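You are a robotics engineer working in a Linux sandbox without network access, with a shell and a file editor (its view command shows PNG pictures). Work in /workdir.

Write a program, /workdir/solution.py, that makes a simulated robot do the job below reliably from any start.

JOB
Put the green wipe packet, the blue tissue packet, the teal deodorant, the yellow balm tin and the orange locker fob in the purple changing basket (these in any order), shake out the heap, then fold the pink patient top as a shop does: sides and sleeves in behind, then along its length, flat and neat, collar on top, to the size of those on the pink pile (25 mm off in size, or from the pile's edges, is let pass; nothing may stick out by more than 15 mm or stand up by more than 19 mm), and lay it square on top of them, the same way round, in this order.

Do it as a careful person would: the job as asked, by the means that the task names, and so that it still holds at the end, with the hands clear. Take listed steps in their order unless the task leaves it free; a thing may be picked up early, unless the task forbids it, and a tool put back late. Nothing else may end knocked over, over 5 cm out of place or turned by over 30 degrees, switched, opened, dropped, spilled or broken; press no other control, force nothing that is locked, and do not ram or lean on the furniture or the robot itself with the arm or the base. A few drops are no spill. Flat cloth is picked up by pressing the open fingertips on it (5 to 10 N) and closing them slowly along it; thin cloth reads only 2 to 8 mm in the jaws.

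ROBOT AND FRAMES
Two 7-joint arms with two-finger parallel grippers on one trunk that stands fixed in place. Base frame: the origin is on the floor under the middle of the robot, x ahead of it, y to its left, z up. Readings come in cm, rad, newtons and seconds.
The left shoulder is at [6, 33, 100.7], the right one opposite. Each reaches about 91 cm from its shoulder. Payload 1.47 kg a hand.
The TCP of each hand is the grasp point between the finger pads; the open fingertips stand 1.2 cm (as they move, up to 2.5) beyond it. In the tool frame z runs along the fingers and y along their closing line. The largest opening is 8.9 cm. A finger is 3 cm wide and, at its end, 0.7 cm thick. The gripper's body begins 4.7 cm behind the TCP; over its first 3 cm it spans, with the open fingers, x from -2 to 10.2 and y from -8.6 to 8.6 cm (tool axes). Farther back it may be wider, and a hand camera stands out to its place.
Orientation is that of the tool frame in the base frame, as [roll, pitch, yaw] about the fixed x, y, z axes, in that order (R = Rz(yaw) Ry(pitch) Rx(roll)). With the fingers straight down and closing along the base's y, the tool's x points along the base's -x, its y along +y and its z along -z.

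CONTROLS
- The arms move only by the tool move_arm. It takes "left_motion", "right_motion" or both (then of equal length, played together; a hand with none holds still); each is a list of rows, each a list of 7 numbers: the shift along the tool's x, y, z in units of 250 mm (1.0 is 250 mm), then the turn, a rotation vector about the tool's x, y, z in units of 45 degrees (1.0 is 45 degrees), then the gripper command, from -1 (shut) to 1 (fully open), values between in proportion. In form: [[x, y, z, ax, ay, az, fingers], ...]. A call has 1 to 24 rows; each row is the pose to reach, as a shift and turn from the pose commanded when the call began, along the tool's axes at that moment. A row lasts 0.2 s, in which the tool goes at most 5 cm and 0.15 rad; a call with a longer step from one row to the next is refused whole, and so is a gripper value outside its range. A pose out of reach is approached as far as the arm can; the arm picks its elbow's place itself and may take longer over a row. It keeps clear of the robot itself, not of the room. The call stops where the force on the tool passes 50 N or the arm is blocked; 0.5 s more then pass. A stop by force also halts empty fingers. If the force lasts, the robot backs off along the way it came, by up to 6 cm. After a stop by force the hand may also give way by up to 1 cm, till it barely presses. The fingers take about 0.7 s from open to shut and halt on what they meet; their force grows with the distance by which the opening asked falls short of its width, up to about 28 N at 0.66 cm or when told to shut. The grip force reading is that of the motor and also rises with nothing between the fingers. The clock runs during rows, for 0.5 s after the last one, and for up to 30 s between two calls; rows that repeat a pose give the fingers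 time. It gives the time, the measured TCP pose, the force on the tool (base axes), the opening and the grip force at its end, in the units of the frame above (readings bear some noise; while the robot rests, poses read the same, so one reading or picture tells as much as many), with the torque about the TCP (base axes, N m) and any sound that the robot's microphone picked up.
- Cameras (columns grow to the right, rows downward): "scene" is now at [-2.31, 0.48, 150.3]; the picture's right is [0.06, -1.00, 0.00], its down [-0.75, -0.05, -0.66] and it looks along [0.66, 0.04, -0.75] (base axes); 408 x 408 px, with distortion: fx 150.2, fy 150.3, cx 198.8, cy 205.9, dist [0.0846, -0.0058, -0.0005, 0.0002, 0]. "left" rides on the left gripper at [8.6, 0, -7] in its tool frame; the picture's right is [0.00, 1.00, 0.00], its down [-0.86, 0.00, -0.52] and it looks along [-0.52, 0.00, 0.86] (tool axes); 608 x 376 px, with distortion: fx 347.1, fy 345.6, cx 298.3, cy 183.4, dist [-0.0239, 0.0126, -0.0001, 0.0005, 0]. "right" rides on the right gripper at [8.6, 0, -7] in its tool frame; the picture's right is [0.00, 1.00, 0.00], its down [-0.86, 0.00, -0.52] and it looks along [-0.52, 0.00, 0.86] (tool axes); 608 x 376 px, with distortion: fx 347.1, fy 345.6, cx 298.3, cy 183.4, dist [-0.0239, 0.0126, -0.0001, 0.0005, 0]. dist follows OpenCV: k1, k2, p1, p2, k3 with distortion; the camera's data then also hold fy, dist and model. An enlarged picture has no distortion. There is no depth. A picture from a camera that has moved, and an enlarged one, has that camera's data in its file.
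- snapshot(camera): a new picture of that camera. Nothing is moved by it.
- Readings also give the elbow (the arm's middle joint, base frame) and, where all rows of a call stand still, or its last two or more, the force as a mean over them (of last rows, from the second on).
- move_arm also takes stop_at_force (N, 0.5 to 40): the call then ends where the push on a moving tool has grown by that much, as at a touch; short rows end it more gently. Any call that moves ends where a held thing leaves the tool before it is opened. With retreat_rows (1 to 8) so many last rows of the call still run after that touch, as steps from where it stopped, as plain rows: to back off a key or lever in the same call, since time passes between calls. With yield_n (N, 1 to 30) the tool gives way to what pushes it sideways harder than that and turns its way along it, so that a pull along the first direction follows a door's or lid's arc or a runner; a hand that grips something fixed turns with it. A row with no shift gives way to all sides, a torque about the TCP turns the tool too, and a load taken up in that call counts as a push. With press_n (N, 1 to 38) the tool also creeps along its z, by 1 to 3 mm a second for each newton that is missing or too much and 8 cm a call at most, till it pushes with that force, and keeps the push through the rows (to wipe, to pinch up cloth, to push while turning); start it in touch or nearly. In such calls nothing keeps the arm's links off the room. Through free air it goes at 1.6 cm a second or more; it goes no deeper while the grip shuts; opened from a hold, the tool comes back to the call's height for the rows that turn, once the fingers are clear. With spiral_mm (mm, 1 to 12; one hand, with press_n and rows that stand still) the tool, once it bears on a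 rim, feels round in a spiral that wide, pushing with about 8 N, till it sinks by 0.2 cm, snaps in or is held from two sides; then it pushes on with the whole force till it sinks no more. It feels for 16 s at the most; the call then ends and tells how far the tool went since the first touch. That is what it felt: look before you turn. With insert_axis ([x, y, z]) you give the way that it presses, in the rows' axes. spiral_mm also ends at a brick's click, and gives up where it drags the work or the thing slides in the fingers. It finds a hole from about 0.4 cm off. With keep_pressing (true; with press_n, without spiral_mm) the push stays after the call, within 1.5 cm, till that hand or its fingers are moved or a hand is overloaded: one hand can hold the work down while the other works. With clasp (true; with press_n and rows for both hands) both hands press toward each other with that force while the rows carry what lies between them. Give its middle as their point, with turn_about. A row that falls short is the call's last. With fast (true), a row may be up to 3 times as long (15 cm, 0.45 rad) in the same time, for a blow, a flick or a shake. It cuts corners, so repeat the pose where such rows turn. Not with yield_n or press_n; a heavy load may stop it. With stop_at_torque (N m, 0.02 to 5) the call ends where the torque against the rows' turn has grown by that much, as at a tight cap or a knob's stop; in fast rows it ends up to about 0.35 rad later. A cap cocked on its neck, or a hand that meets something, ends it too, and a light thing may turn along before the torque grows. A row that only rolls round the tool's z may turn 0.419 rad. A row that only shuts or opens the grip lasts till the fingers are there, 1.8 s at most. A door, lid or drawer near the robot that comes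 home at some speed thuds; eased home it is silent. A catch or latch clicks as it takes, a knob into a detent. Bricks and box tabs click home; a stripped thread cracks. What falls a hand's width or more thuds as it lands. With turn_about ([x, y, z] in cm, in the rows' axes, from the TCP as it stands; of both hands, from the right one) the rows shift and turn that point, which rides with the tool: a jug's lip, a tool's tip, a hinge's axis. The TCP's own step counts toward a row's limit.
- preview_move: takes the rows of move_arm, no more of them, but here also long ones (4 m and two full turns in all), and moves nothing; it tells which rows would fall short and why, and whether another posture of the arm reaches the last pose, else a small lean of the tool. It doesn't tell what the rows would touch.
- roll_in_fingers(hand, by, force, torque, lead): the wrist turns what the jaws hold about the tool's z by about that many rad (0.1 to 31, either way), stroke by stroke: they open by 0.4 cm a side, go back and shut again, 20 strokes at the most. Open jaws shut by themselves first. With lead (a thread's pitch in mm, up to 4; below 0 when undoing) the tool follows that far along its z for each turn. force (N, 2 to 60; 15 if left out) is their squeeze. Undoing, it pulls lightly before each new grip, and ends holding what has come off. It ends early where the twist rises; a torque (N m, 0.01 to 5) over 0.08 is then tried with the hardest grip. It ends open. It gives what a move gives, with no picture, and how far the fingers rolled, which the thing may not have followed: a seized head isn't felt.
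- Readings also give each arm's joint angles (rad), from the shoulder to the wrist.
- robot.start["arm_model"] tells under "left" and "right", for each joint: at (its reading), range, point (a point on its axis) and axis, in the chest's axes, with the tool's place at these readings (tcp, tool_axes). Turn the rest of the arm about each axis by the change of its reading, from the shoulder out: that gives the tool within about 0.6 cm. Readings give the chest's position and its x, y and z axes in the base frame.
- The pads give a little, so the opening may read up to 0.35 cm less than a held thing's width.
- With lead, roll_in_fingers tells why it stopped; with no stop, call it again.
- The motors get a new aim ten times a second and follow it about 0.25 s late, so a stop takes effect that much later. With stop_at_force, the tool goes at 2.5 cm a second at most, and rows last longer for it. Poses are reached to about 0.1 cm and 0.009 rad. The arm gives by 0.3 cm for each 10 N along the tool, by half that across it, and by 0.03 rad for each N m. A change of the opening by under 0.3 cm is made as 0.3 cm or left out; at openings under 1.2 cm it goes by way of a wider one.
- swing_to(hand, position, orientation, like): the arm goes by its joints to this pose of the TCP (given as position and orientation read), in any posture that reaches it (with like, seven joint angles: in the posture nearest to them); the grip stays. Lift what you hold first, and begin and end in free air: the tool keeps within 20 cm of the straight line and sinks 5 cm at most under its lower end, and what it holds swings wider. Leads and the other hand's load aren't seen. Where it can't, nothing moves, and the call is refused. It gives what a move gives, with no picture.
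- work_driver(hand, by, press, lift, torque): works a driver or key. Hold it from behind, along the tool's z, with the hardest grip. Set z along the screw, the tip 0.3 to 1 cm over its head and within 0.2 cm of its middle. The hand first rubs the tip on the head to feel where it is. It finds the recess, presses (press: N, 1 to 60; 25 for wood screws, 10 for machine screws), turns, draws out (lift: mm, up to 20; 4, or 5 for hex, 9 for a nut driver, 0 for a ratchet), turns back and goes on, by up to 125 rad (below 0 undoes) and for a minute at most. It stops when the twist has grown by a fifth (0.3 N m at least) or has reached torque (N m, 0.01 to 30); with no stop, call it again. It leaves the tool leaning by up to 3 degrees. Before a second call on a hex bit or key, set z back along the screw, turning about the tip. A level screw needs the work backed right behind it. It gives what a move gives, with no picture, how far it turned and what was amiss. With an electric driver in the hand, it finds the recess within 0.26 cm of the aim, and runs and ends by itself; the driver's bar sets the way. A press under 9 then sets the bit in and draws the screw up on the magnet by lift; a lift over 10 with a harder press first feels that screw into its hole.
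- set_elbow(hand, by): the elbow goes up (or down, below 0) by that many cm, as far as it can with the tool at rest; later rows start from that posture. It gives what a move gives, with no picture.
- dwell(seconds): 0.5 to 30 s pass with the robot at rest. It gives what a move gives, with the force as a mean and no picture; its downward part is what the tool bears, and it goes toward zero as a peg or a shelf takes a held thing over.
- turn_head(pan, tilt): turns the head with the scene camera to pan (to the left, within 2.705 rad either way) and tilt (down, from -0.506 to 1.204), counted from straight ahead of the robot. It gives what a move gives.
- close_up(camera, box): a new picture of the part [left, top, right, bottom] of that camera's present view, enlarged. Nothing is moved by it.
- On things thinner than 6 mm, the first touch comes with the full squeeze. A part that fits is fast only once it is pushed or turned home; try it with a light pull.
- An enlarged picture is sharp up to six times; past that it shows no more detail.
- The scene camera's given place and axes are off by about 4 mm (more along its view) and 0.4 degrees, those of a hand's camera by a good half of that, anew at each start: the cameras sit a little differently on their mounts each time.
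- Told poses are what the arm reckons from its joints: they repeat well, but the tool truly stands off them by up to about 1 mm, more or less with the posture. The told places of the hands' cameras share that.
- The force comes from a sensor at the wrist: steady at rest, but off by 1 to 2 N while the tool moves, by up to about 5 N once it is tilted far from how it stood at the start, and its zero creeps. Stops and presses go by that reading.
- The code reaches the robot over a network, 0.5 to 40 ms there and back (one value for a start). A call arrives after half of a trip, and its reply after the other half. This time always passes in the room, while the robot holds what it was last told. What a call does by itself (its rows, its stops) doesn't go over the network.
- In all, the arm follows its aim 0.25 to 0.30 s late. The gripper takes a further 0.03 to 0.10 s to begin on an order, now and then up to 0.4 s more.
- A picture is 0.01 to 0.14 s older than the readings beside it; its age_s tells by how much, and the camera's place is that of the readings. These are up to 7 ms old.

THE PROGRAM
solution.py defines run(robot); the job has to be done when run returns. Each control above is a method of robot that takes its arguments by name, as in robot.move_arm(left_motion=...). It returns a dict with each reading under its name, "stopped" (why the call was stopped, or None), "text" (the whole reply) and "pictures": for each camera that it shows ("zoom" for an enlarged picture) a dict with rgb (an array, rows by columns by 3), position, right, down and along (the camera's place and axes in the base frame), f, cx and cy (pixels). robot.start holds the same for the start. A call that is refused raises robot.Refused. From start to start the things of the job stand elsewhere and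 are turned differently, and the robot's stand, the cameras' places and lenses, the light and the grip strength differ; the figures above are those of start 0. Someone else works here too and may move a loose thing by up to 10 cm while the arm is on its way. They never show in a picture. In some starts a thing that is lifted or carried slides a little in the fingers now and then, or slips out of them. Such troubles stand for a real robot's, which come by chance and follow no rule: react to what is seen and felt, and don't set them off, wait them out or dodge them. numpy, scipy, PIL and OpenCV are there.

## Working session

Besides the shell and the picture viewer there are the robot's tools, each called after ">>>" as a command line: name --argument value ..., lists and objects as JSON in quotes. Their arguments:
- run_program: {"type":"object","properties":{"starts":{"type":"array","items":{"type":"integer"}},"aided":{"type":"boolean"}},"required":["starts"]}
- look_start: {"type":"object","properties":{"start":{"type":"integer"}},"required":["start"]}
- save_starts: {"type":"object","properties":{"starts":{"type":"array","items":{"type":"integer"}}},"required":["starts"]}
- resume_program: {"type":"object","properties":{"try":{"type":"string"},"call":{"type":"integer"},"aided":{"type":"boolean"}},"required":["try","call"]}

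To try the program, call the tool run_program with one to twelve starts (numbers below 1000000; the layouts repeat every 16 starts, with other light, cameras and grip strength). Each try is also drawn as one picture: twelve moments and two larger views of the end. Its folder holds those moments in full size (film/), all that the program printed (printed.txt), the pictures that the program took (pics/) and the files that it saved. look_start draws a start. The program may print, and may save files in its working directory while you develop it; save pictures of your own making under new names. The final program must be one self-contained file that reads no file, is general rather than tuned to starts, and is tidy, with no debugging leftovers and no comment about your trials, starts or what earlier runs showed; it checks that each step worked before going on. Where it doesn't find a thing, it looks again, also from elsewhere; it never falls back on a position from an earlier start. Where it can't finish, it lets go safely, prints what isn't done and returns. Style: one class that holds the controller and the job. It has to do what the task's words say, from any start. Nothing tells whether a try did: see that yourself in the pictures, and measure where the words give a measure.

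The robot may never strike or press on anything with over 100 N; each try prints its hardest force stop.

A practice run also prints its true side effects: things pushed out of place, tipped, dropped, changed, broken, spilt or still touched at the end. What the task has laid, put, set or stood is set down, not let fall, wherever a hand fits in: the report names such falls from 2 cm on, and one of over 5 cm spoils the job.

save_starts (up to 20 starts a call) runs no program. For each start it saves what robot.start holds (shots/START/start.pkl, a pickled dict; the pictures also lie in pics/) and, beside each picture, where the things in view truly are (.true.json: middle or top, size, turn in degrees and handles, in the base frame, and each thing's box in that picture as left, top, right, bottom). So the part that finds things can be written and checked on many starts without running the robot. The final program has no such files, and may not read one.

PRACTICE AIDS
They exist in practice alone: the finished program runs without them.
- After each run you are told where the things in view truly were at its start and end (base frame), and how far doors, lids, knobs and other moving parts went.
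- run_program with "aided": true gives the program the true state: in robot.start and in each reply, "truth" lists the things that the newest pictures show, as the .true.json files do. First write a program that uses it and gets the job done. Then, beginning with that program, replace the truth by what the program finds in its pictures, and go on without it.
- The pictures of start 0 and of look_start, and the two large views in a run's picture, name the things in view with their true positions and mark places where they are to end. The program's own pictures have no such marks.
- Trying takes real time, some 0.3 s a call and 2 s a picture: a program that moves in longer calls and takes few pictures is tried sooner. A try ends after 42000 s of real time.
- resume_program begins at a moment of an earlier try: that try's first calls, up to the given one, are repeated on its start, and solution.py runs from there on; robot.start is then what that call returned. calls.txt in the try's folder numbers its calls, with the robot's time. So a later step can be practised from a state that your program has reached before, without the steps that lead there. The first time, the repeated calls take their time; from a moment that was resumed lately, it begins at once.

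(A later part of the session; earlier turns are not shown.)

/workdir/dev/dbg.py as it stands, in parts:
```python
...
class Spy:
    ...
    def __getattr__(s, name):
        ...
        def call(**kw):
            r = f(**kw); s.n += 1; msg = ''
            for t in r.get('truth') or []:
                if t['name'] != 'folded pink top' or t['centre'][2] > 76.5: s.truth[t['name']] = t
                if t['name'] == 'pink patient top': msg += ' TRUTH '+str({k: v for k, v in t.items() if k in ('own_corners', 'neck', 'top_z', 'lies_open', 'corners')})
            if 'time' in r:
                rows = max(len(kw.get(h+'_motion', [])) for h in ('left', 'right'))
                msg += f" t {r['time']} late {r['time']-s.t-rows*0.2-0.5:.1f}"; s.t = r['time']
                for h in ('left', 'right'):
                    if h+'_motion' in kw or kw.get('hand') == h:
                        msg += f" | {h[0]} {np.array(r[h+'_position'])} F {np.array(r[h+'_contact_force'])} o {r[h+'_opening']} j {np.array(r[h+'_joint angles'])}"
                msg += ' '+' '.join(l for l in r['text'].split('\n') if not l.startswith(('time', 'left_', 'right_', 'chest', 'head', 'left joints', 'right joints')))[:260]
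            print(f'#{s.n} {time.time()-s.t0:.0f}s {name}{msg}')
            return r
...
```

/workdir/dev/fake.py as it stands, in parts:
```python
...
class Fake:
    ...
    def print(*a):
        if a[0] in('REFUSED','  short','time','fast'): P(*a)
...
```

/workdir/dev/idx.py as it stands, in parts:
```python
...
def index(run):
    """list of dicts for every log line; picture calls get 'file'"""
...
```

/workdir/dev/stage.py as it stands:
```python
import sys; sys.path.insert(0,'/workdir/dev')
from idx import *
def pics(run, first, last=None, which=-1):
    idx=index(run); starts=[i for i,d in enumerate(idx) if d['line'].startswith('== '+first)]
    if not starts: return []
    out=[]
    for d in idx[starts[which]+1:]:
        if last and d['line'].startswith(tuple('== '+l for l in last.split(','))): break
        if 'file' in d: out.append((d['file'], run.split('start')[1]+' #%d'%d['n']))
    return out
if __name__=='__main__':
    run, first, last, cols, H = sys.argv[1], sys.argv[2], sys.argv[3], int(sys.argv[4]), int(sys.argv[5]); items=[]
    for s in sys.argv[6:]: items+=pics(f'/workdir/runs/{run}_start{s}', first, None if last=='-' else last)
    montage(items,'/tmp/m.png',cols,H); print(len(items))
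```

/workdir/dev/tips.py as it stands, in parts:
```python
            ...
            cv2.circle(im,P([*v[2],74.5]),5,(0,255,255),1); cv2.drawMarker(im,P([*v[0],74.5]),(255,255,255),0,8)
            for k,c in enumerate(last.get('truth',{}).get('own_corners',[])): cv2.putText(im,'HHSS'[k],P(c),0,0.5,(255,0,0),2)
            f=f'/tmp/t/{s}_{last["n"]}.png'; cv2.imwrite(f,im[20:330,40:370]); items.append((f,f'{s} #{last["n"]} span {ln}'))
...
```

View /tmp/m.png

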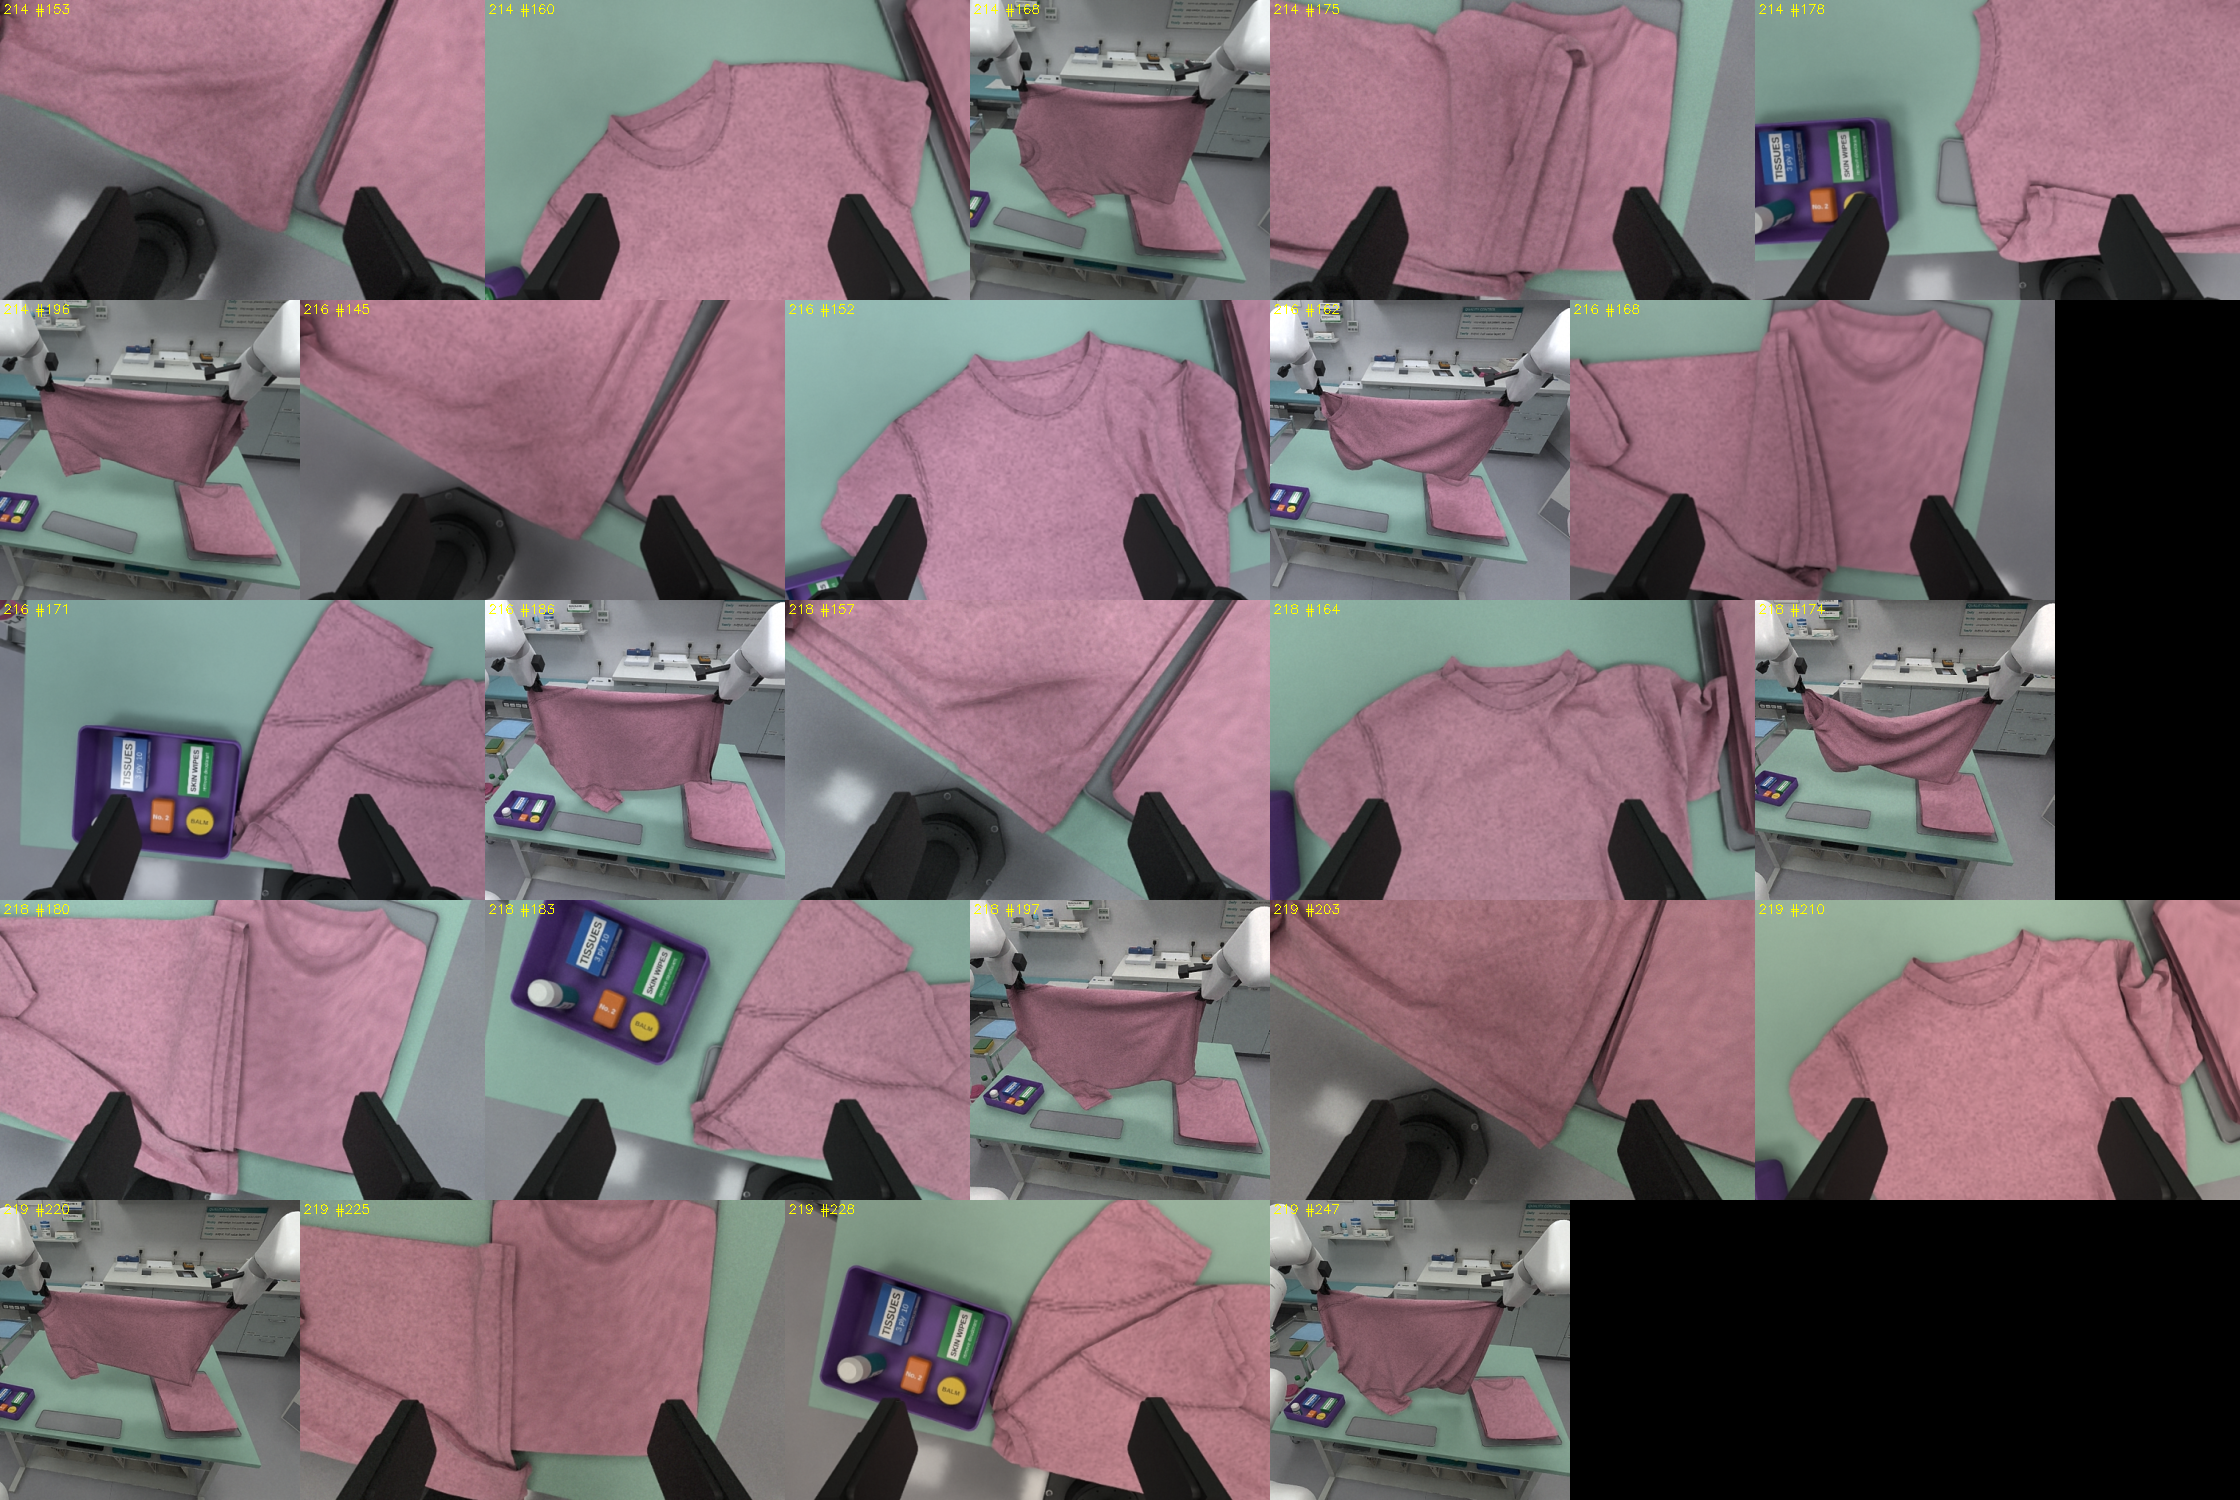

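```bash
cd /workdir && python3 - <<'E'
import sys; sys.path.insert(0,'dev')
from idx import *
for s in range(212,224):
    idx=[d for d in index(f'runs/020_start{s}') if 't' in d]
    out=[]
    for T in range(100,540,60):
        a=[d for d in idx if d['t']>=T]
        if a: out.append((int(a[0]['t']),a[0]['real']))
    print(s,out,(idx[-1]['t'],idx[-1]['real']))
E
ls -la --time-style=full-iso runs/020_start*/log.txt | cut -c30-; cat dev/off.py; ls runs/020_start213 runs/020_start213/film; cat runs/020_start213/pics/$(ls runs/020_start213/pics | grep json | tail -1)
```

```text
212 [(101, 142), (165, 2870), (224, 5583), (280, 7521), (342, 9787), (400, 10798), (462, 11666), (526, 12716)] (526.3, 12716)
213 [(101, 144), (163, 3992), (226, 7027), (283, 9148), (341, 10395)] (354.1, 10437)
214 [(102, 201), (163, 4122), (222, 6808), (282, 9173), (341, 10350)] (396.7, 11253)
215 [(100, 138), (162, 2527), (221, 5558), (280, 7848)] (321.9, 9630)
216 [(100, 143), (161, 3650), (220, 6252), (280, 8596), (341, 10131), (401, 10931)] (401.2, 10931)
217 [(100, 138), (161, 4363), (221, 7190), (281, 9623), (342, 10777), (404, 11671), (460, 12570), (522, 13455)] (522.9, 13455)
218 [(100, 141), (162, 3911), (222, 6183), (280, 8076), (349, 10010), (403, 10840)] (430.5, 11174)
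219 [(100, 143), (165, 3974), (220, 6648), (283, 8728), (340, 10355), (400, 11326), (462, 12118), (520, 12842)] (521.8, 12867)
220 [(100, 138), (161, 4029), (221, 6967), (280, 9177), (341, 10205), (401, 11159), (460, 11982), (520, 13149)] (520.2, 13149)
221 [(103, 143), (162, 3667), (220, 6526), (280, 8513), (341, 10190), (401, 11448), (460, 12403), (521, 13186)] (523.8, 13222)
222 [(100, 140), (161, 2152), (223, 4837), (282, 7165), (340, 9086), (403, 10121)] (439.7, 10766)
223 [(102, 140), (160, 2454), (223, 5522), (281, 7793), (342, 9926), (401, 10950), (464, 11601), (522, 12471)] (522.5, 12471)
84 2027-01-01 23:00:13.731574127 +0000 runs/020_start212/log.txt
90 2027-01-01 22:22:09.444719169 +0000 runs/020_start213/log.txt
58 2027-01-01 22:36:52.996602372 +0000 runs/020_start214/log.txt
30 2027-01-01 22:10:06.856534628 +0000 runs/020_start215/log.txt
91 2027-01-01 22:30:28.476586153 +0000 runs/020_start216/log.txt
04 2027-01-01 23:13:41.512250326 +0000 runs/020_start217/log.txt
27 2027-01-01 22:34:31.336596397 +0000 runs/020_start218/log.txt
62 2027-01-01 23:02:42.796741597 +0000 runs/020_start219/log.txt
57 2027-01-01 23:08:32.104682473 +0000 runs/020_start220/log.txt
21 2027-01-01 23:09:49.656685744 +0000 runs/020_start221/log.txt
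36 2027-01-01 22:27:44.988579258 +0000 runs/020_start222/log.txt
26 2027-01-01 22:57:23.018536034 +0000 runs/020_start223/log.txt
import sys, importlib.util, subprocess, json, glob, os, re, ast, pickle
sys.path.insert(0,'/workdir/dev')
from util import *
np.set_printoptions(precision=2,suppress=True,linewidth=220)
parts=''.join(open(f).read() for f in sorted(glob.glob('/workdir/src/p*.py'))).replace('#CONSTANTS\n', open('/workdir/src/constants.txt').read())
exec(compile(parts,'job','exec'))
def job():
    j=Job.__new__(Job); j.table_tint={}; j.head_error=np.eye(3); return j
def pic(j,f):
    cam='left' if 'left' in f else 'right' if 'right' in f else 'scene'
    return j.develop(loadpic(f),cam)
def layout(s):
    T={}
    for f in glob.glob(f'/workdir/shots/{s%16}/pics/*.true.json'):
        for t in json.load(open(f))['things']: T.setdefault(t['name'],t)
    return T
runs/020_start213:
calls.txt
film
film.png
log.txt
pics
printed.txt
solution.py

runs/020_start213/film:
00_0s.png
01_19s.png
02_35s.png
03_57s.png
04_82s.png
05_98s.png
06_128s.png
07_155s.png
08_193s.png
09_244s.png
10_296s.png
11_354s.png
{"position": [74.75, -28.32, 125.66], "right": [0.0603, -0.9982, 0.0076], "down": [-0.9949, -0.0596, 0.0817], "along": [-0.0811, -0.0125, -0.9966], "f": 347.1, "cx": 298.3, "cy": 183.4, "fy": 345.6, "dist": [-0.0239, 0.0126, -0.0001, 0.0005, 0], "model": "radial", "age_s": 0.025}
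```

```bash
cd /workdir && python3 dev/stage.py 020 take_crease - 4 380 214 218
```

```text
14
```

View /tmp/m.png

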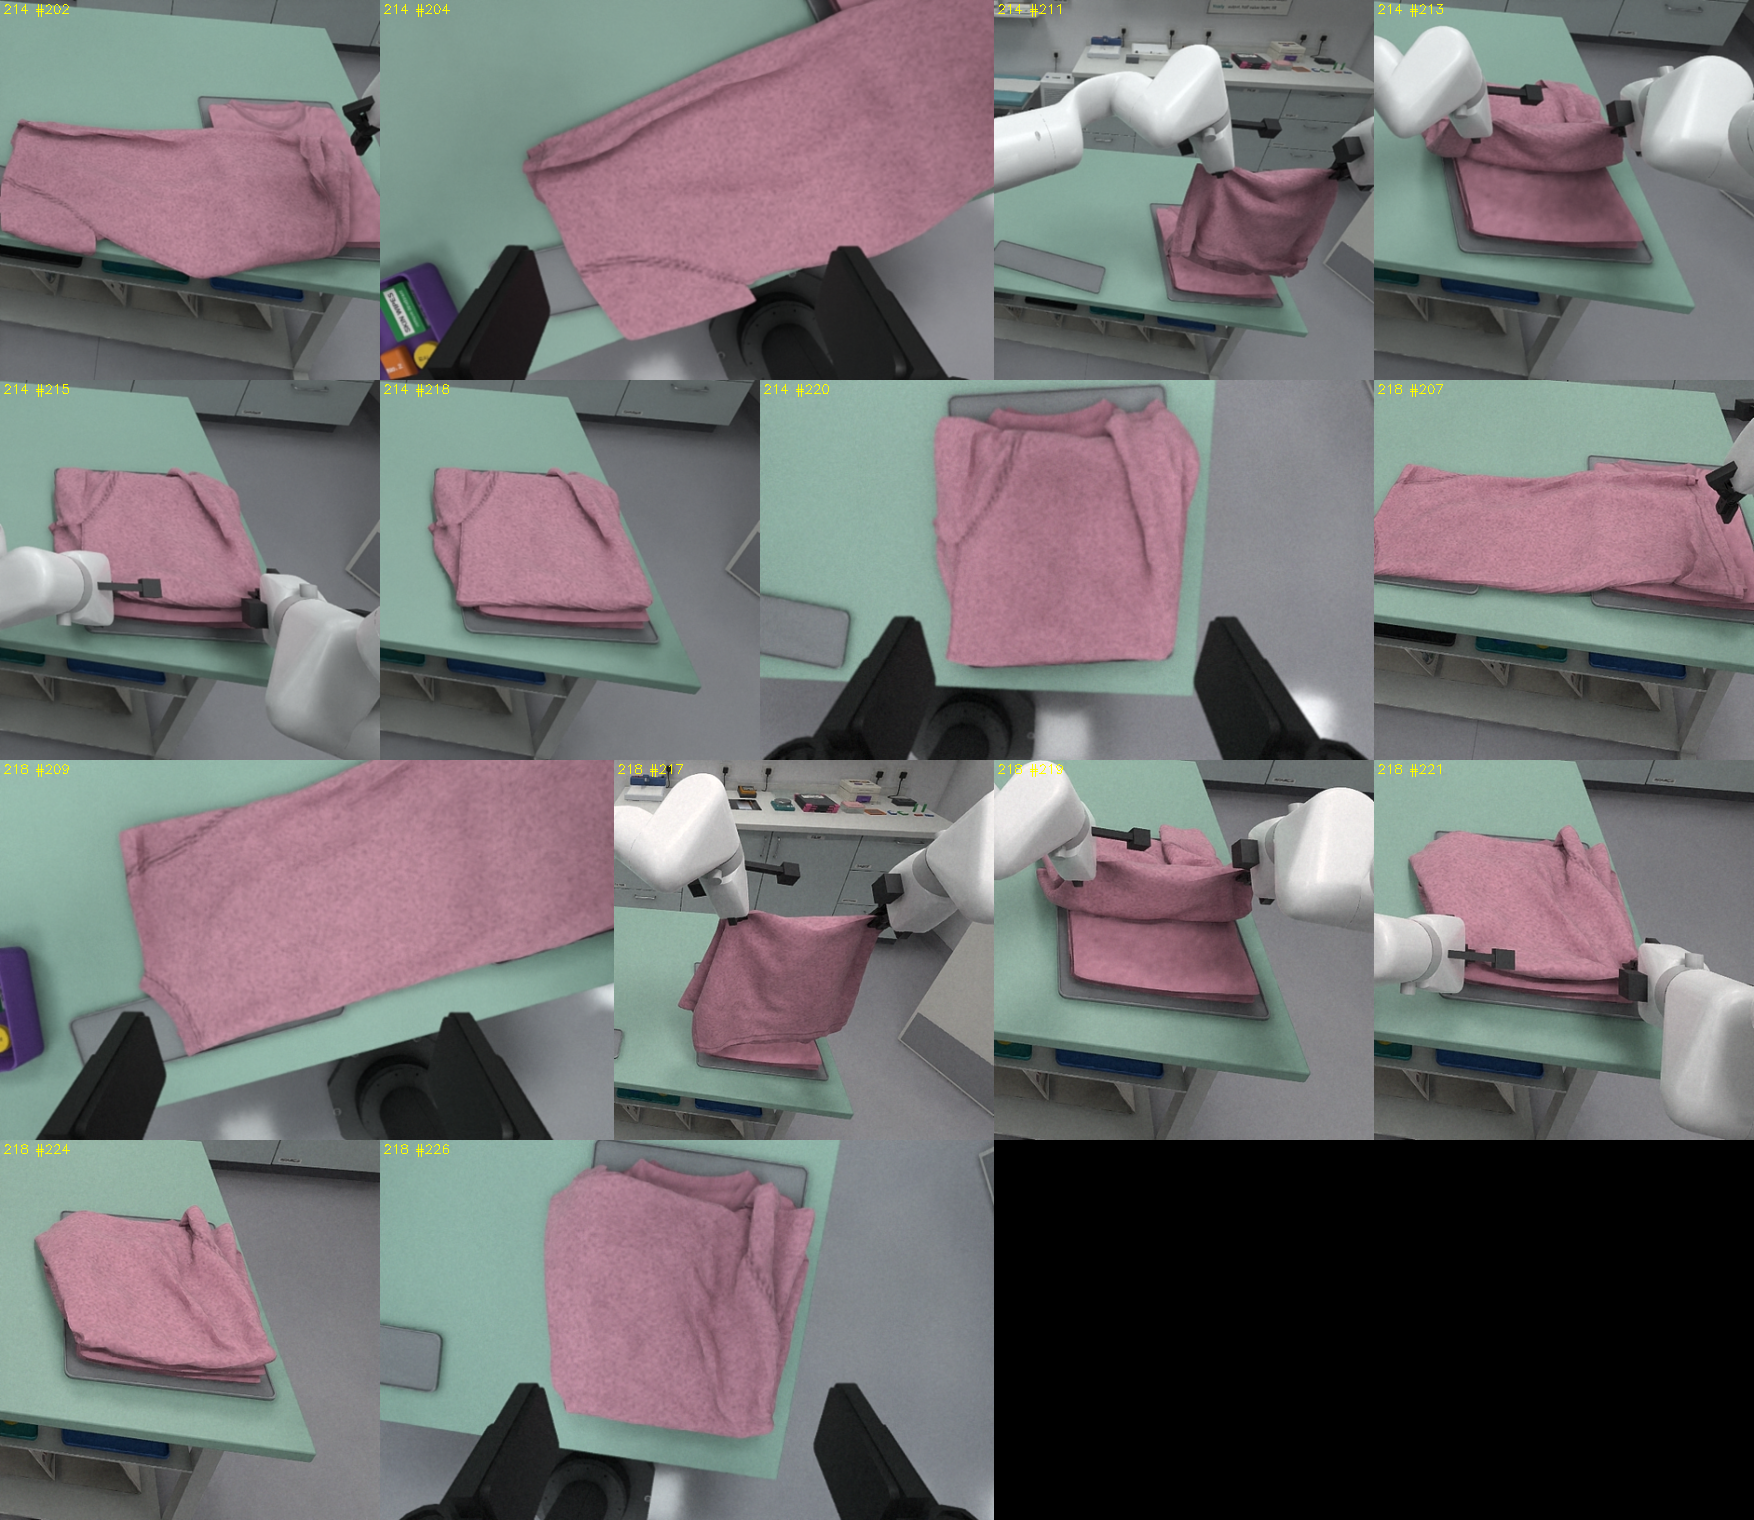

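```bash
cd /workdir && python3 dev/stage.py 020 lay_on_pile - 3 640 213; awk '/== fold_sides/{f=1} f' runs/020_start213/log.txt | sed 's/ STATE.*//' | sed -E "s/'own_corners'/c/; s/'lies_open'/o/; s/ j \[[^]]*\]//g" | cut -c1-400
```

```text
5
== fold_sides after call 163 t 290.2
#164 9559s move_arm TRUTH {'corners': [[64.3, 27.3, 82.7], [50.1, 28.1, 75.9], [53.0, -37.9, 75.4], [64.5, -40.1, 86.4]], 'top_z': 92.0, c: [[69.6, -33.2, 78.5], [64.5, -39.9, 85.1], [60.7, 13.2, 75.2], [70.6, 16.9, 74.1]], o: 0.34, 'neck': [62.1, 26.9, 77.7]} t 295.6 late 0.1 | l [63.  25.4 90.7] F [ 0.3 -2.1  0.7] o 0.36 | r [ 62.7 -36.7  92.5] F [0.1 1.8 0.5] o 0.36 
#165 9626s move_arm TRUTH {'corners': [[73.9, 27.1, 75.6], [50.1, 27.5, 75.2], [54.5, -37.6, 77.1], [74.8, -40.4, 79.6]], 'top_z': 82.3, c: [[69.6, -33.2, 78.5], [71.3, -40.1, 78.5], [60.8, 13.2, 75.2], [70.6, 16.9, 74.1]], o: 0.44, 'neck': [63.8, 27.8, 74.2]} t 297.2 late 0.1 | l [73.5 25.4 78.5] F [ 0.4 -2.4  0.9] o 0.36 | r [ 73.2 -36.7  82.8] F [-0.4  2.1  0.4] o 0.36 
#166 9627s close_up TRUTH {'corners': [[73.9, 27.1, 75.6], [50.1, 27.5, 75.2], [54.5, -37.6, 77.1], [74.8, -40.4, 79.6]], 'top_z': 82.3, c: [[69.6, -33.2, 78.5], [71.3, -40.1, 78.5], [60.8, 13.2, 75.2], [70.6, 16.9, 74.1]], o: 0.44, 'neck': [63.8, 27.8, 74.2]}
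lacks [np.float64(3.0500000000000043), np.float64(3.5500000000000043)]
#167 9689s move_arm TRUTH {'corners': [[79.4, 27.2, 75.5], [53.4, 26.3, 74.7], [56.4, -37.0, 79.3], [80.1, -40.6, 79.3]], 'top_z': 82.3, c: [[70.4, -33.2, 78.5], [76.3, -39.8, 78.5], [65.0, 12.9, 75.8], [71.6, 17.0, 74.1]], o: 0.5, 'neck': [69.0, 27.6, 74.2]} t 298.5 late 0.2 | l [79.  25.4 78.4] F [ 0.1 -2.4  0.3] o 0.36 | r [ 79.2 -36.7  82.8] F [-0.6  2.5  0.2] o 0.36 
#168 9690s close_up TRUTH {'corners': [[79.4, 27.2, 75.5], [53.4, 26.3, 74.7], [56.4, -37.0, 79.3], [80.1, -40.6, 79.3]], 'top_z': 82.3, c: [[70.4, -33.2, 78.5], [76.3, -39.8, 78.5], [65.0, 12.9, 75.8], [71.6, 17.0, 74.1]], o: 0.5, 'neck': [69.0, 27.6, 74.2]}
lacks [np.float64(0.2772642798376168), np.float64(1.845399167824361)]
#169 9722s move_arm TRUTH {'corners': [[79.8, 27.2, 75.5], [53.9, 25.7, 74.8], [57.4, -36.7, 78.5], [82.1, -40.5, 79.4]], 'top_z': 82.3, c: [[70.6, -33.2, 78.5], [78.4, -39.8, 78.5], [65.8, 12.5, 75.8], [72.2, 16.8, 74.1]], o: 0.5, 'neck': [69.5, 27.4, 74.2]} t 299.3 late 0.1 | l [79.4 25.4 78.4] F [ 0.1 -2.   0.4] o 0.36 | r [ 81.1 -36.7  82.8] F [-0.8  2.3  0.4] o 0.36 
#170 9723s close_up TRUTH {'corners': [[79.8, 27.2, 75.5], [53.9, 25.7, 74.8], [57.4, -36.7, 78.5], [82.2, -40.5, 79.4]], 'top_z': 82.3, c: [[70.6, -33.2, 78.5], [78.4, -39.8, 78.5], [65.8, 12.5, 75.8], [72.2, 16.8, 74.1]], o: 0.5, 'neck': [69.5, 27.4, 74.2]}
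lacks [np.float64(0.16463750733414173), np.float64(1.8519331242333479)]
#171 9753s move_arm TRUTH {'corners': [[80.2, 27.2, 75.5], [54.0, 25.7, 74.9], [57.4, -36.8, 78.6], [82.2, -40.5, 79.3]], 'top_z': 82.3, c: [[70.6, -33.2, 78.5], [78.4, -39.8, 78.5], [66.1, 12.5, 75.8], [72.3, 16.8, 74.1]], o: 0.5, 'neck': [69.8, 27.4, 74.2]} t 300.1 late 0.1 | l [79.8 25.4 78.4] F [-0.2 -2.1  0. ] o 0.36 | r [ 81.1 -36.7  82.8] F [-0.8  2.2  0.1] o 0.36 
#172 9789s move_arm TRUTH {'corners': [[80.2, 26.5, 74.8], [54.0, 25.7, 74.9], [57.5, -36.8, 78.8], [82.6, -39.8, 78.6]], 'top_z': 81.6, c: [[70.6, -33.2, 78.5], [78.5, -39.8, 78.5], [66.0, 12.5, 75.8], [72.3, 16.7, 74.1]], o: 0.5, 'neck': [70.0, 27.2, 74.2]} t 301.1 late 0.3 | l [79.8 24.7 77.7] F [0.4 0.  1. ] o 0.36 | r [ 81.2 -36.   82. ] F [-0.3 -0.1  1.9] o 0.36 
#173 9836s move_arm TRUTH {'corners': [[82.6, 25.3, 74.5], [54.0, 25.7, 74.9], [57.5, -36.8, 78.9], [83.8, -39.8, 78.6]], 'top_z': 80.3, c: [[70.6, -33.2, 78.5], [78.5, -39.8, 78.5], [66.0, 12.4, 75.8], [72.4, 16.6, 74.1]], o: 0.53, 'neck': [69.9, 27.0, 74.2]} t 305.6 late 1.0 | l [ 52.2  49.5 103.5] F [0.3 0.4 0.5] o 5.95 | r [ 51.8 -30.8 103.6] F [ 0.  -0.3  0.3] o 5.95 
== take_crease after call 173 t 305.6
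#174 9838s swing_to TRUTH {'corners': [[82.6, 25.3, 74.5], [54.0, 25.7, 74.9], [57.5, -36.8, 78.9], [83.8, -39.8, 78.6]], 'top_z': 80.3, c: [[70.6, -33.2, 78.5], [78.5, -39.8, 78.5], [66.0, 12.4, 75.8], [72.4, 16.6, 74.1]], o: 0.53, 'neck': [69.9, 27.0, 74.2]} t 307.3 late 1.2 | r [ 52.  -30.6 104. ] F [-0.1 -0.2  0.5] o 5.95 
#175 9839s close_up TRUTH {'corners': [[82.6, 25.3, 74.5], [54.0, 25.7, 74.9], [57.5, -36.8, 78.9], [83.8, -39.8, 78.6]], 'top_z': 80.3, c: [[70.6, -33.2, 78.5], [78.5, -39.8, 78.5], [66.0, 12.4, 75.8], [72.4, 16.6, 74.1]], o: 0.53, 'neck': [69.9, 27.0, 74.2]}
#176 9841s move_arm TRUTH {'corners': [[82.6, 25.3, 74.5], [54.0, 25.7, 74.9], [57.5, -36.8, 78.9], [83.8, -39.8, 78.6]], 'top_z': 80.3, c: [[70.6, -33.2, 78.5], [78.5, -39.8, 78.5], [66.0, 12.4, 75.8], [72.4, 16.6, 74.1]], o: 0.53, 'neck': [69.9, 27.0, 74.2]} t 310.5 late 0.9 | l [ 63.5  11.9 109.5] F [0.1 0.  0.7] o 8.89 
#177 9841s snapshot TRUTH {'corners': [[82.6, 25.3, 74.5], [54.0, 25.7, 74.9], [57.5, -36.8, 78.9], [83.8, -39.8, 78.6]], 'top_z': 80.3, c: [[70.6, -33.2, 78.5], [78.5, -39.8, 78.5], [66.0, 12.4, 75.8], [72.4, 16.6, 74.1]], o: 0.53, 'neck': [69.9, 27.0, 74.2]}
strip -8.324826122109688 [56.  55.4 55.2 54.5 54.2] [82.4 83.2 83.2 83.3 83.2] (array([70.2, 27.1]), np.float64(1.5184364492350666), np.float64(0.47293605545920825)) 0.8649206
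#178 9844s move_arm TRUTH {'corners': [[82.6, 25.3, 74.5], [54.0, 25.7, 74.9], [57.5, -36.8, 78.9], [83.8, -39.8, 78.6]], 'top_z': 80.3, c: [[70.6, -33.2, 78.5], [78.5, -39.8, 78.5], [66.0, 12.4, 75.8], [72.4, 16.6, 74.1]], o: 0.53, 'neck': [69.9, 27.0, 74.2]} t 313.2 late 1.2 | l [48.   7.9 95.7] F [0.2 0.5 0.7] o 8.89 
#179 9869s move_arm TRUTH {'corners': [[82.6, 25.3, 74.4], [54.1, 25.7, 74.9], [58.1, -36.5, 79.5], [84.3, -37.9, 78.6]], 'top_z': 80.3, c: [[70.5, -32.8, 78.5], [79.0, -38.2, 78.5], [66.0, 12.4, 75.8], [72.4, 16.6, 74.1]], o: 0.52, 'neck': [69.9, 27.0, 74.2]} t 316.2 late 0.3 | l [57.5 -8.4 77.6] F [ 0.1 -0.1  5.4] o 6.01 | r [80.3 -8.3 77.6] F [ 0.1 -0.4  0.5] o 5.95 
#180 10141s move_arm TRUTH {'corners': [[83.2, 22.8, 74.4], [54.6, 23.3, 74.9], [58.5, -35.0, 80.0], [84.5, -35.7, 78.8]], 'top_z': 80.3, c: [[70.3, -31.7, 78.5], [79.3, -36.1, 78.5], [66.4, 10.1, 75.8], [72.9, 14.4, 74.1]], o: 0.48, 'neck': [70.5, 24.7, 74.2]} t 328.4 late 9.9 | l [57.7 -8.5 77.2] F [ 0.2 -0.6  6.9] o 0.73 | r [80.4 -8.2 77.3] F [0.1 0.  6.8] o 0.81 
#181 10177s move_arm TRUTH {'corners': [[83.2, 22.8, 74.4], [54.6, 23.3, 74.9], [58.5, -35.0, 80.0], [84.5, -35.7, 78.7]], 'top_z': 80.2, c: [[70.3, -31.7, 78.5], [79.3, -36.1, 78.5], [66.4, 10.1, 75.8], [72.9, 14.4, 74.1]], o: 0.49, 'neck': [70.5, 24.7, 74.2]} t 329.9 late 0.8 | l [57.6 -8.2 78.2] F [-0.1 -0.1  0.2] o 0.65 | r [80.1 -8.2 78. ] F [ 0.  -0.3  0.5] o 0.75 
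pinch {'left': ([58.0, -8.3, 74.0], 0.65), 'right': ([79.9, -8.3, 74.0], 0.75)}
#182 10243s move_arm TRUTH {'corners': [[59.4, 7.6, 82.4], [51.1, 0.3, 86.3], [69.1, -23.0, 83.4], [77.8, -19.1, 82.4]], 'top_z': 115.3, c: [[56.1, -1.7, 84.0], [71.0, -18.9, 82.3], [64.5, -13.0, 89.8], [57.4, -2.9, 83.1]], o: 0.1, 'neck': [68.8, -10.2, 78.7]} t 333.1 late 0.1 | l [ 57.9  -0.3 115.6] F [ 0.5 -0.2 -0.6] o 0.65 | r [ 70.3 -19.4 115.3] F [ 0.1 -0.5 -0.8] o 0.73 
== lay_on_pile after call 182 t 333.1
#183 10286s move_arm TRUTH {'corners': [[56.3, -9.8, 88.2], [55.1, -39.6, 86.3], [64.4, -42.0, 85.8], [65.9, -7.3, 85.9]], 'top_z': 118.1, c: [[59.3, -13.8, 86.1], [59.1, -37.4, 85.4], [57.2, -28.7, 92.9], [59.4, -15.8, 85.7]], o: 0.09, 'neck': [60.9, -29.6, 81.6]} t 335.8 late -0.0 | l [ 59.1 -15.3 117.8] F [-0.1 -0.1 -0.3] o 0.65 | r [ 57.1 -38.  118. ] F [ 0.1 -0.3 -0.5] o 0.73 
#184 10301s set_elbow TRUTH {'corners': [[56.0, -9.8, 88.3], [55.1, -39.7, 86.3], [64.6, -41.8, 85.8], [65.6, -7.4, 85.8]], 'top_z': 118.1, c: [[59.2, -13.9, 86.2], [59.0, -37.4, 85.4], [57.1, -28.8, 92.9], [59.3, -15.9, 85.7]], o: 0.1, 'neck': [61.3, -29.5, 81.6]} t 336.9 late 0.6 | l [ 59.1 -15.3 117.9] F [ 0.3 -0.2 -0.3] o 0.65 left hand out of reach, approached as far as the arm can: row 1
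#185 10301s close_up TRUTH {'corners': [[56.0, -9.7, 88.3], [55.2, -39.7, 86.3], [64.6, -41.8, 85.8], [65.6, -7.3, 85.8]], 'top_z': 118.1, c: [[59.2, -13.9, 86.2], [59.0, -37.4, 85.4], [57.2, -28.8, 92.9], [59.3, -15.9, 85.7]], o: 0.1, 'neck': [61.3, -29.5, 81.6]}
#186 10353s move_arm TRUTH {'corners': [[72.2, -12.0, 81.0], [69.1, -40.6, 81.3], [91.9, -41.5, 78.5], [95.2, -10.4, 74.8]], 'top_z': 90.1, c: [[87.2, -14.6, 77.7], [85.0, -40.3, 78.5], [84.2, -29.2, 79.8], [89.7, -15.4, 78.4]], o: 0.22, 'neck': [85.0, -31.4, 78.5]} t 339.7 late 0.7 | l [ 70.8 -16.1  89.7] F [-0.5 -0.2 -0.2] o 0.44 | r [ 68.8 -39.1  90. ] F [ 0.1 -0.4  0.1] o 0.73 
#187 10354s close_up TRUTH {'corners': [[72.2, -12.0, 81.0], [69.1, -40.6, 81.3], [91.9, -41.5, 78.5], [95.2, -10.4, 74.8]], 'top_z': 90.1, c: [[87.2, -14.6, 77.7], [85.0, -40.3, 78.5], [84.2, -29.2, 79.8], [89.7, -15.4, 78.4]], o: 0.22, 'neck': [85.0, -31.4, 78.5]}
#188 10395s move_arm TRUTH {'corners': [[60.0, -13.2, 80.7], [58.4, -40.8, 80.8], [89.5, -43.1, 80.9], [91.1, -8.9, 76.1]], 'top_z': 83.2, c: [[86.4, -14.4, 77.3], [84.9, -40.5, 78.6], [81.3, -29.5, 81.1], [88.5, -14.9, 78.5]], o: 0.3, 'neck': [85.2, -31.2, 78.5]} t 341.4 late -0.0 | l [ 59.2 -14.9  81.7] F [ 1.5 -0.4  3. ] o 0.44 | r [ 56.9 -38.3  81.7] F [ 0.7 -0.8  0.2] o 0.73 
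#189 10396s close_up TRUTH {'corners': [[60.0, -13.2, 80.7], [58.4, -40.8, 80.8], [89.5, -43.1, 80.9], [91.1, -8.9, 76.1]], 'top_z': 83.2, c: [[86.4, -14.4, 77.3], [84.9, -40.5, 78.6], [81.3, -29.5, 81.1], [88.5, -14.9, 78.5]], o: 0.3, 'neck': [85.2, -31.2, 78.5]}
#190 10427s move_arm TRUTH {'corners': [[60.0, -13.1, 79.3], [57.9, -40.8, 80.1], [89.6, -43.1, 80.8], [91.1, -8.9, 76.1]], 'top_z': 83.2, c: [[86.3, -14.4, 77.2], [84.9, -40.5, 78.6], [81.4, -29.4, 80.9], [88.4, -14.9, 78.5]], o: 0.3, 'neck': [85.2, -31.2, 78.5]} t 343.6 late 1.1 | l [ 55.3 -11.5  88.2] F [0.5 0.1 0.5] o 2.44 | r [ 51.9 -37.6  88.4] F [ 0.  -0.4  0.3] o 2.52 
#191 10431s move_arm TRUTH {'corners': [[60.0, -13.1, 79.3], [57.9, -40.8, 80.1], [89.6, -43.1, 80.8], [91.1, -8.9, 76.1]], 'top_z': 83.2, c: [[86.3, -14.4, 77.2], [84.9, -40.5, 78.6], [81.4, -29.4, 80.9], [88.4, -14.9, 78.5]], o: 0.3, 'neck': [85.2, -31.2, 78.5]} t 349.0 late 0.9 | l [ 41.8  58.1 107.8] F [0.1 0.  0.2] o 8.84 | r [ 41.9 -51.7 107.8] F [ 0.1 -0.2  0.3] o 8.89 
#192 10432s close_up TRUTH {'corners': [[60.0, -13.1, 79.3], [57.9, -40.8, 80.1], [89.6, -43.1, 80.8], [91.1, -8.9, 76.1]], 'top_z': 83.2, c: [[86.3, -14.4, 77.2], [84.9, -40.5, 78.6], [81.4, -29.4, 80.9], [88.4, -14.9, 78.5]], o: 0.3, 'neck': [85.2, -31.2, 78.5]}
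#193 10434s move_arm TRUTH {'corners': [[60.0, -13.1, 79.3], [57.9, -40.8, 80.1], [89.6, -43.1, 80.8], [91.1, -8.9, 76.1]], 'top_z': 83.2, c: [[86.3, -14.4, 77.2], [84.9, -40.5, 78.6], [81.4, -29.4, 80.9], [88.4, -14.9, 78.5]], o: 0.3, 'neck': [85.2, -31.2, 78.5]} t 351.9 late 0.8 | r [ 70.2 -28.7 115.6] F [-0.1 -0.3  0.2] o 8.89 
#194 10435s snapshot TRUTH {'corners': [[60.0, -13.1, 79.3], [57.9, -40.8, 80.1], [89.6, -43.1, 80.8], [91.1, -8.9, 76.1]], 'top_z': 83.2, c: [[86.3, -14.4, 77.2], [84.9, -40.5, 78.6], [81.4, -29.4, 80.9], [88.4, -14.9, 78.5]], o: 0.3, 'neck': [85.2, -31.2, 78.5]}
#195 10437s move_arm TRUTH {'corners': [[60.0, -13.1, 79.3], [57.9, -40.8, 80.1], [89.6, -43.1, 80.8], [91.1, -8.9, 76.1]], 'top_z': 83.2, c: [[86.3, -14.4, 77.2], [84.9, -40.5, 78.6], [81.4, -29.4, 80.9], [88.4, -14.9, 78.5]], o: 0.3, 'neck': [85.2, -31.2, 78.5]} t 354.1 late 0.1 | r [ 41.9 -51.9 107.9] F [ 0.1 -0.3 -0.2] o 8.89 
```

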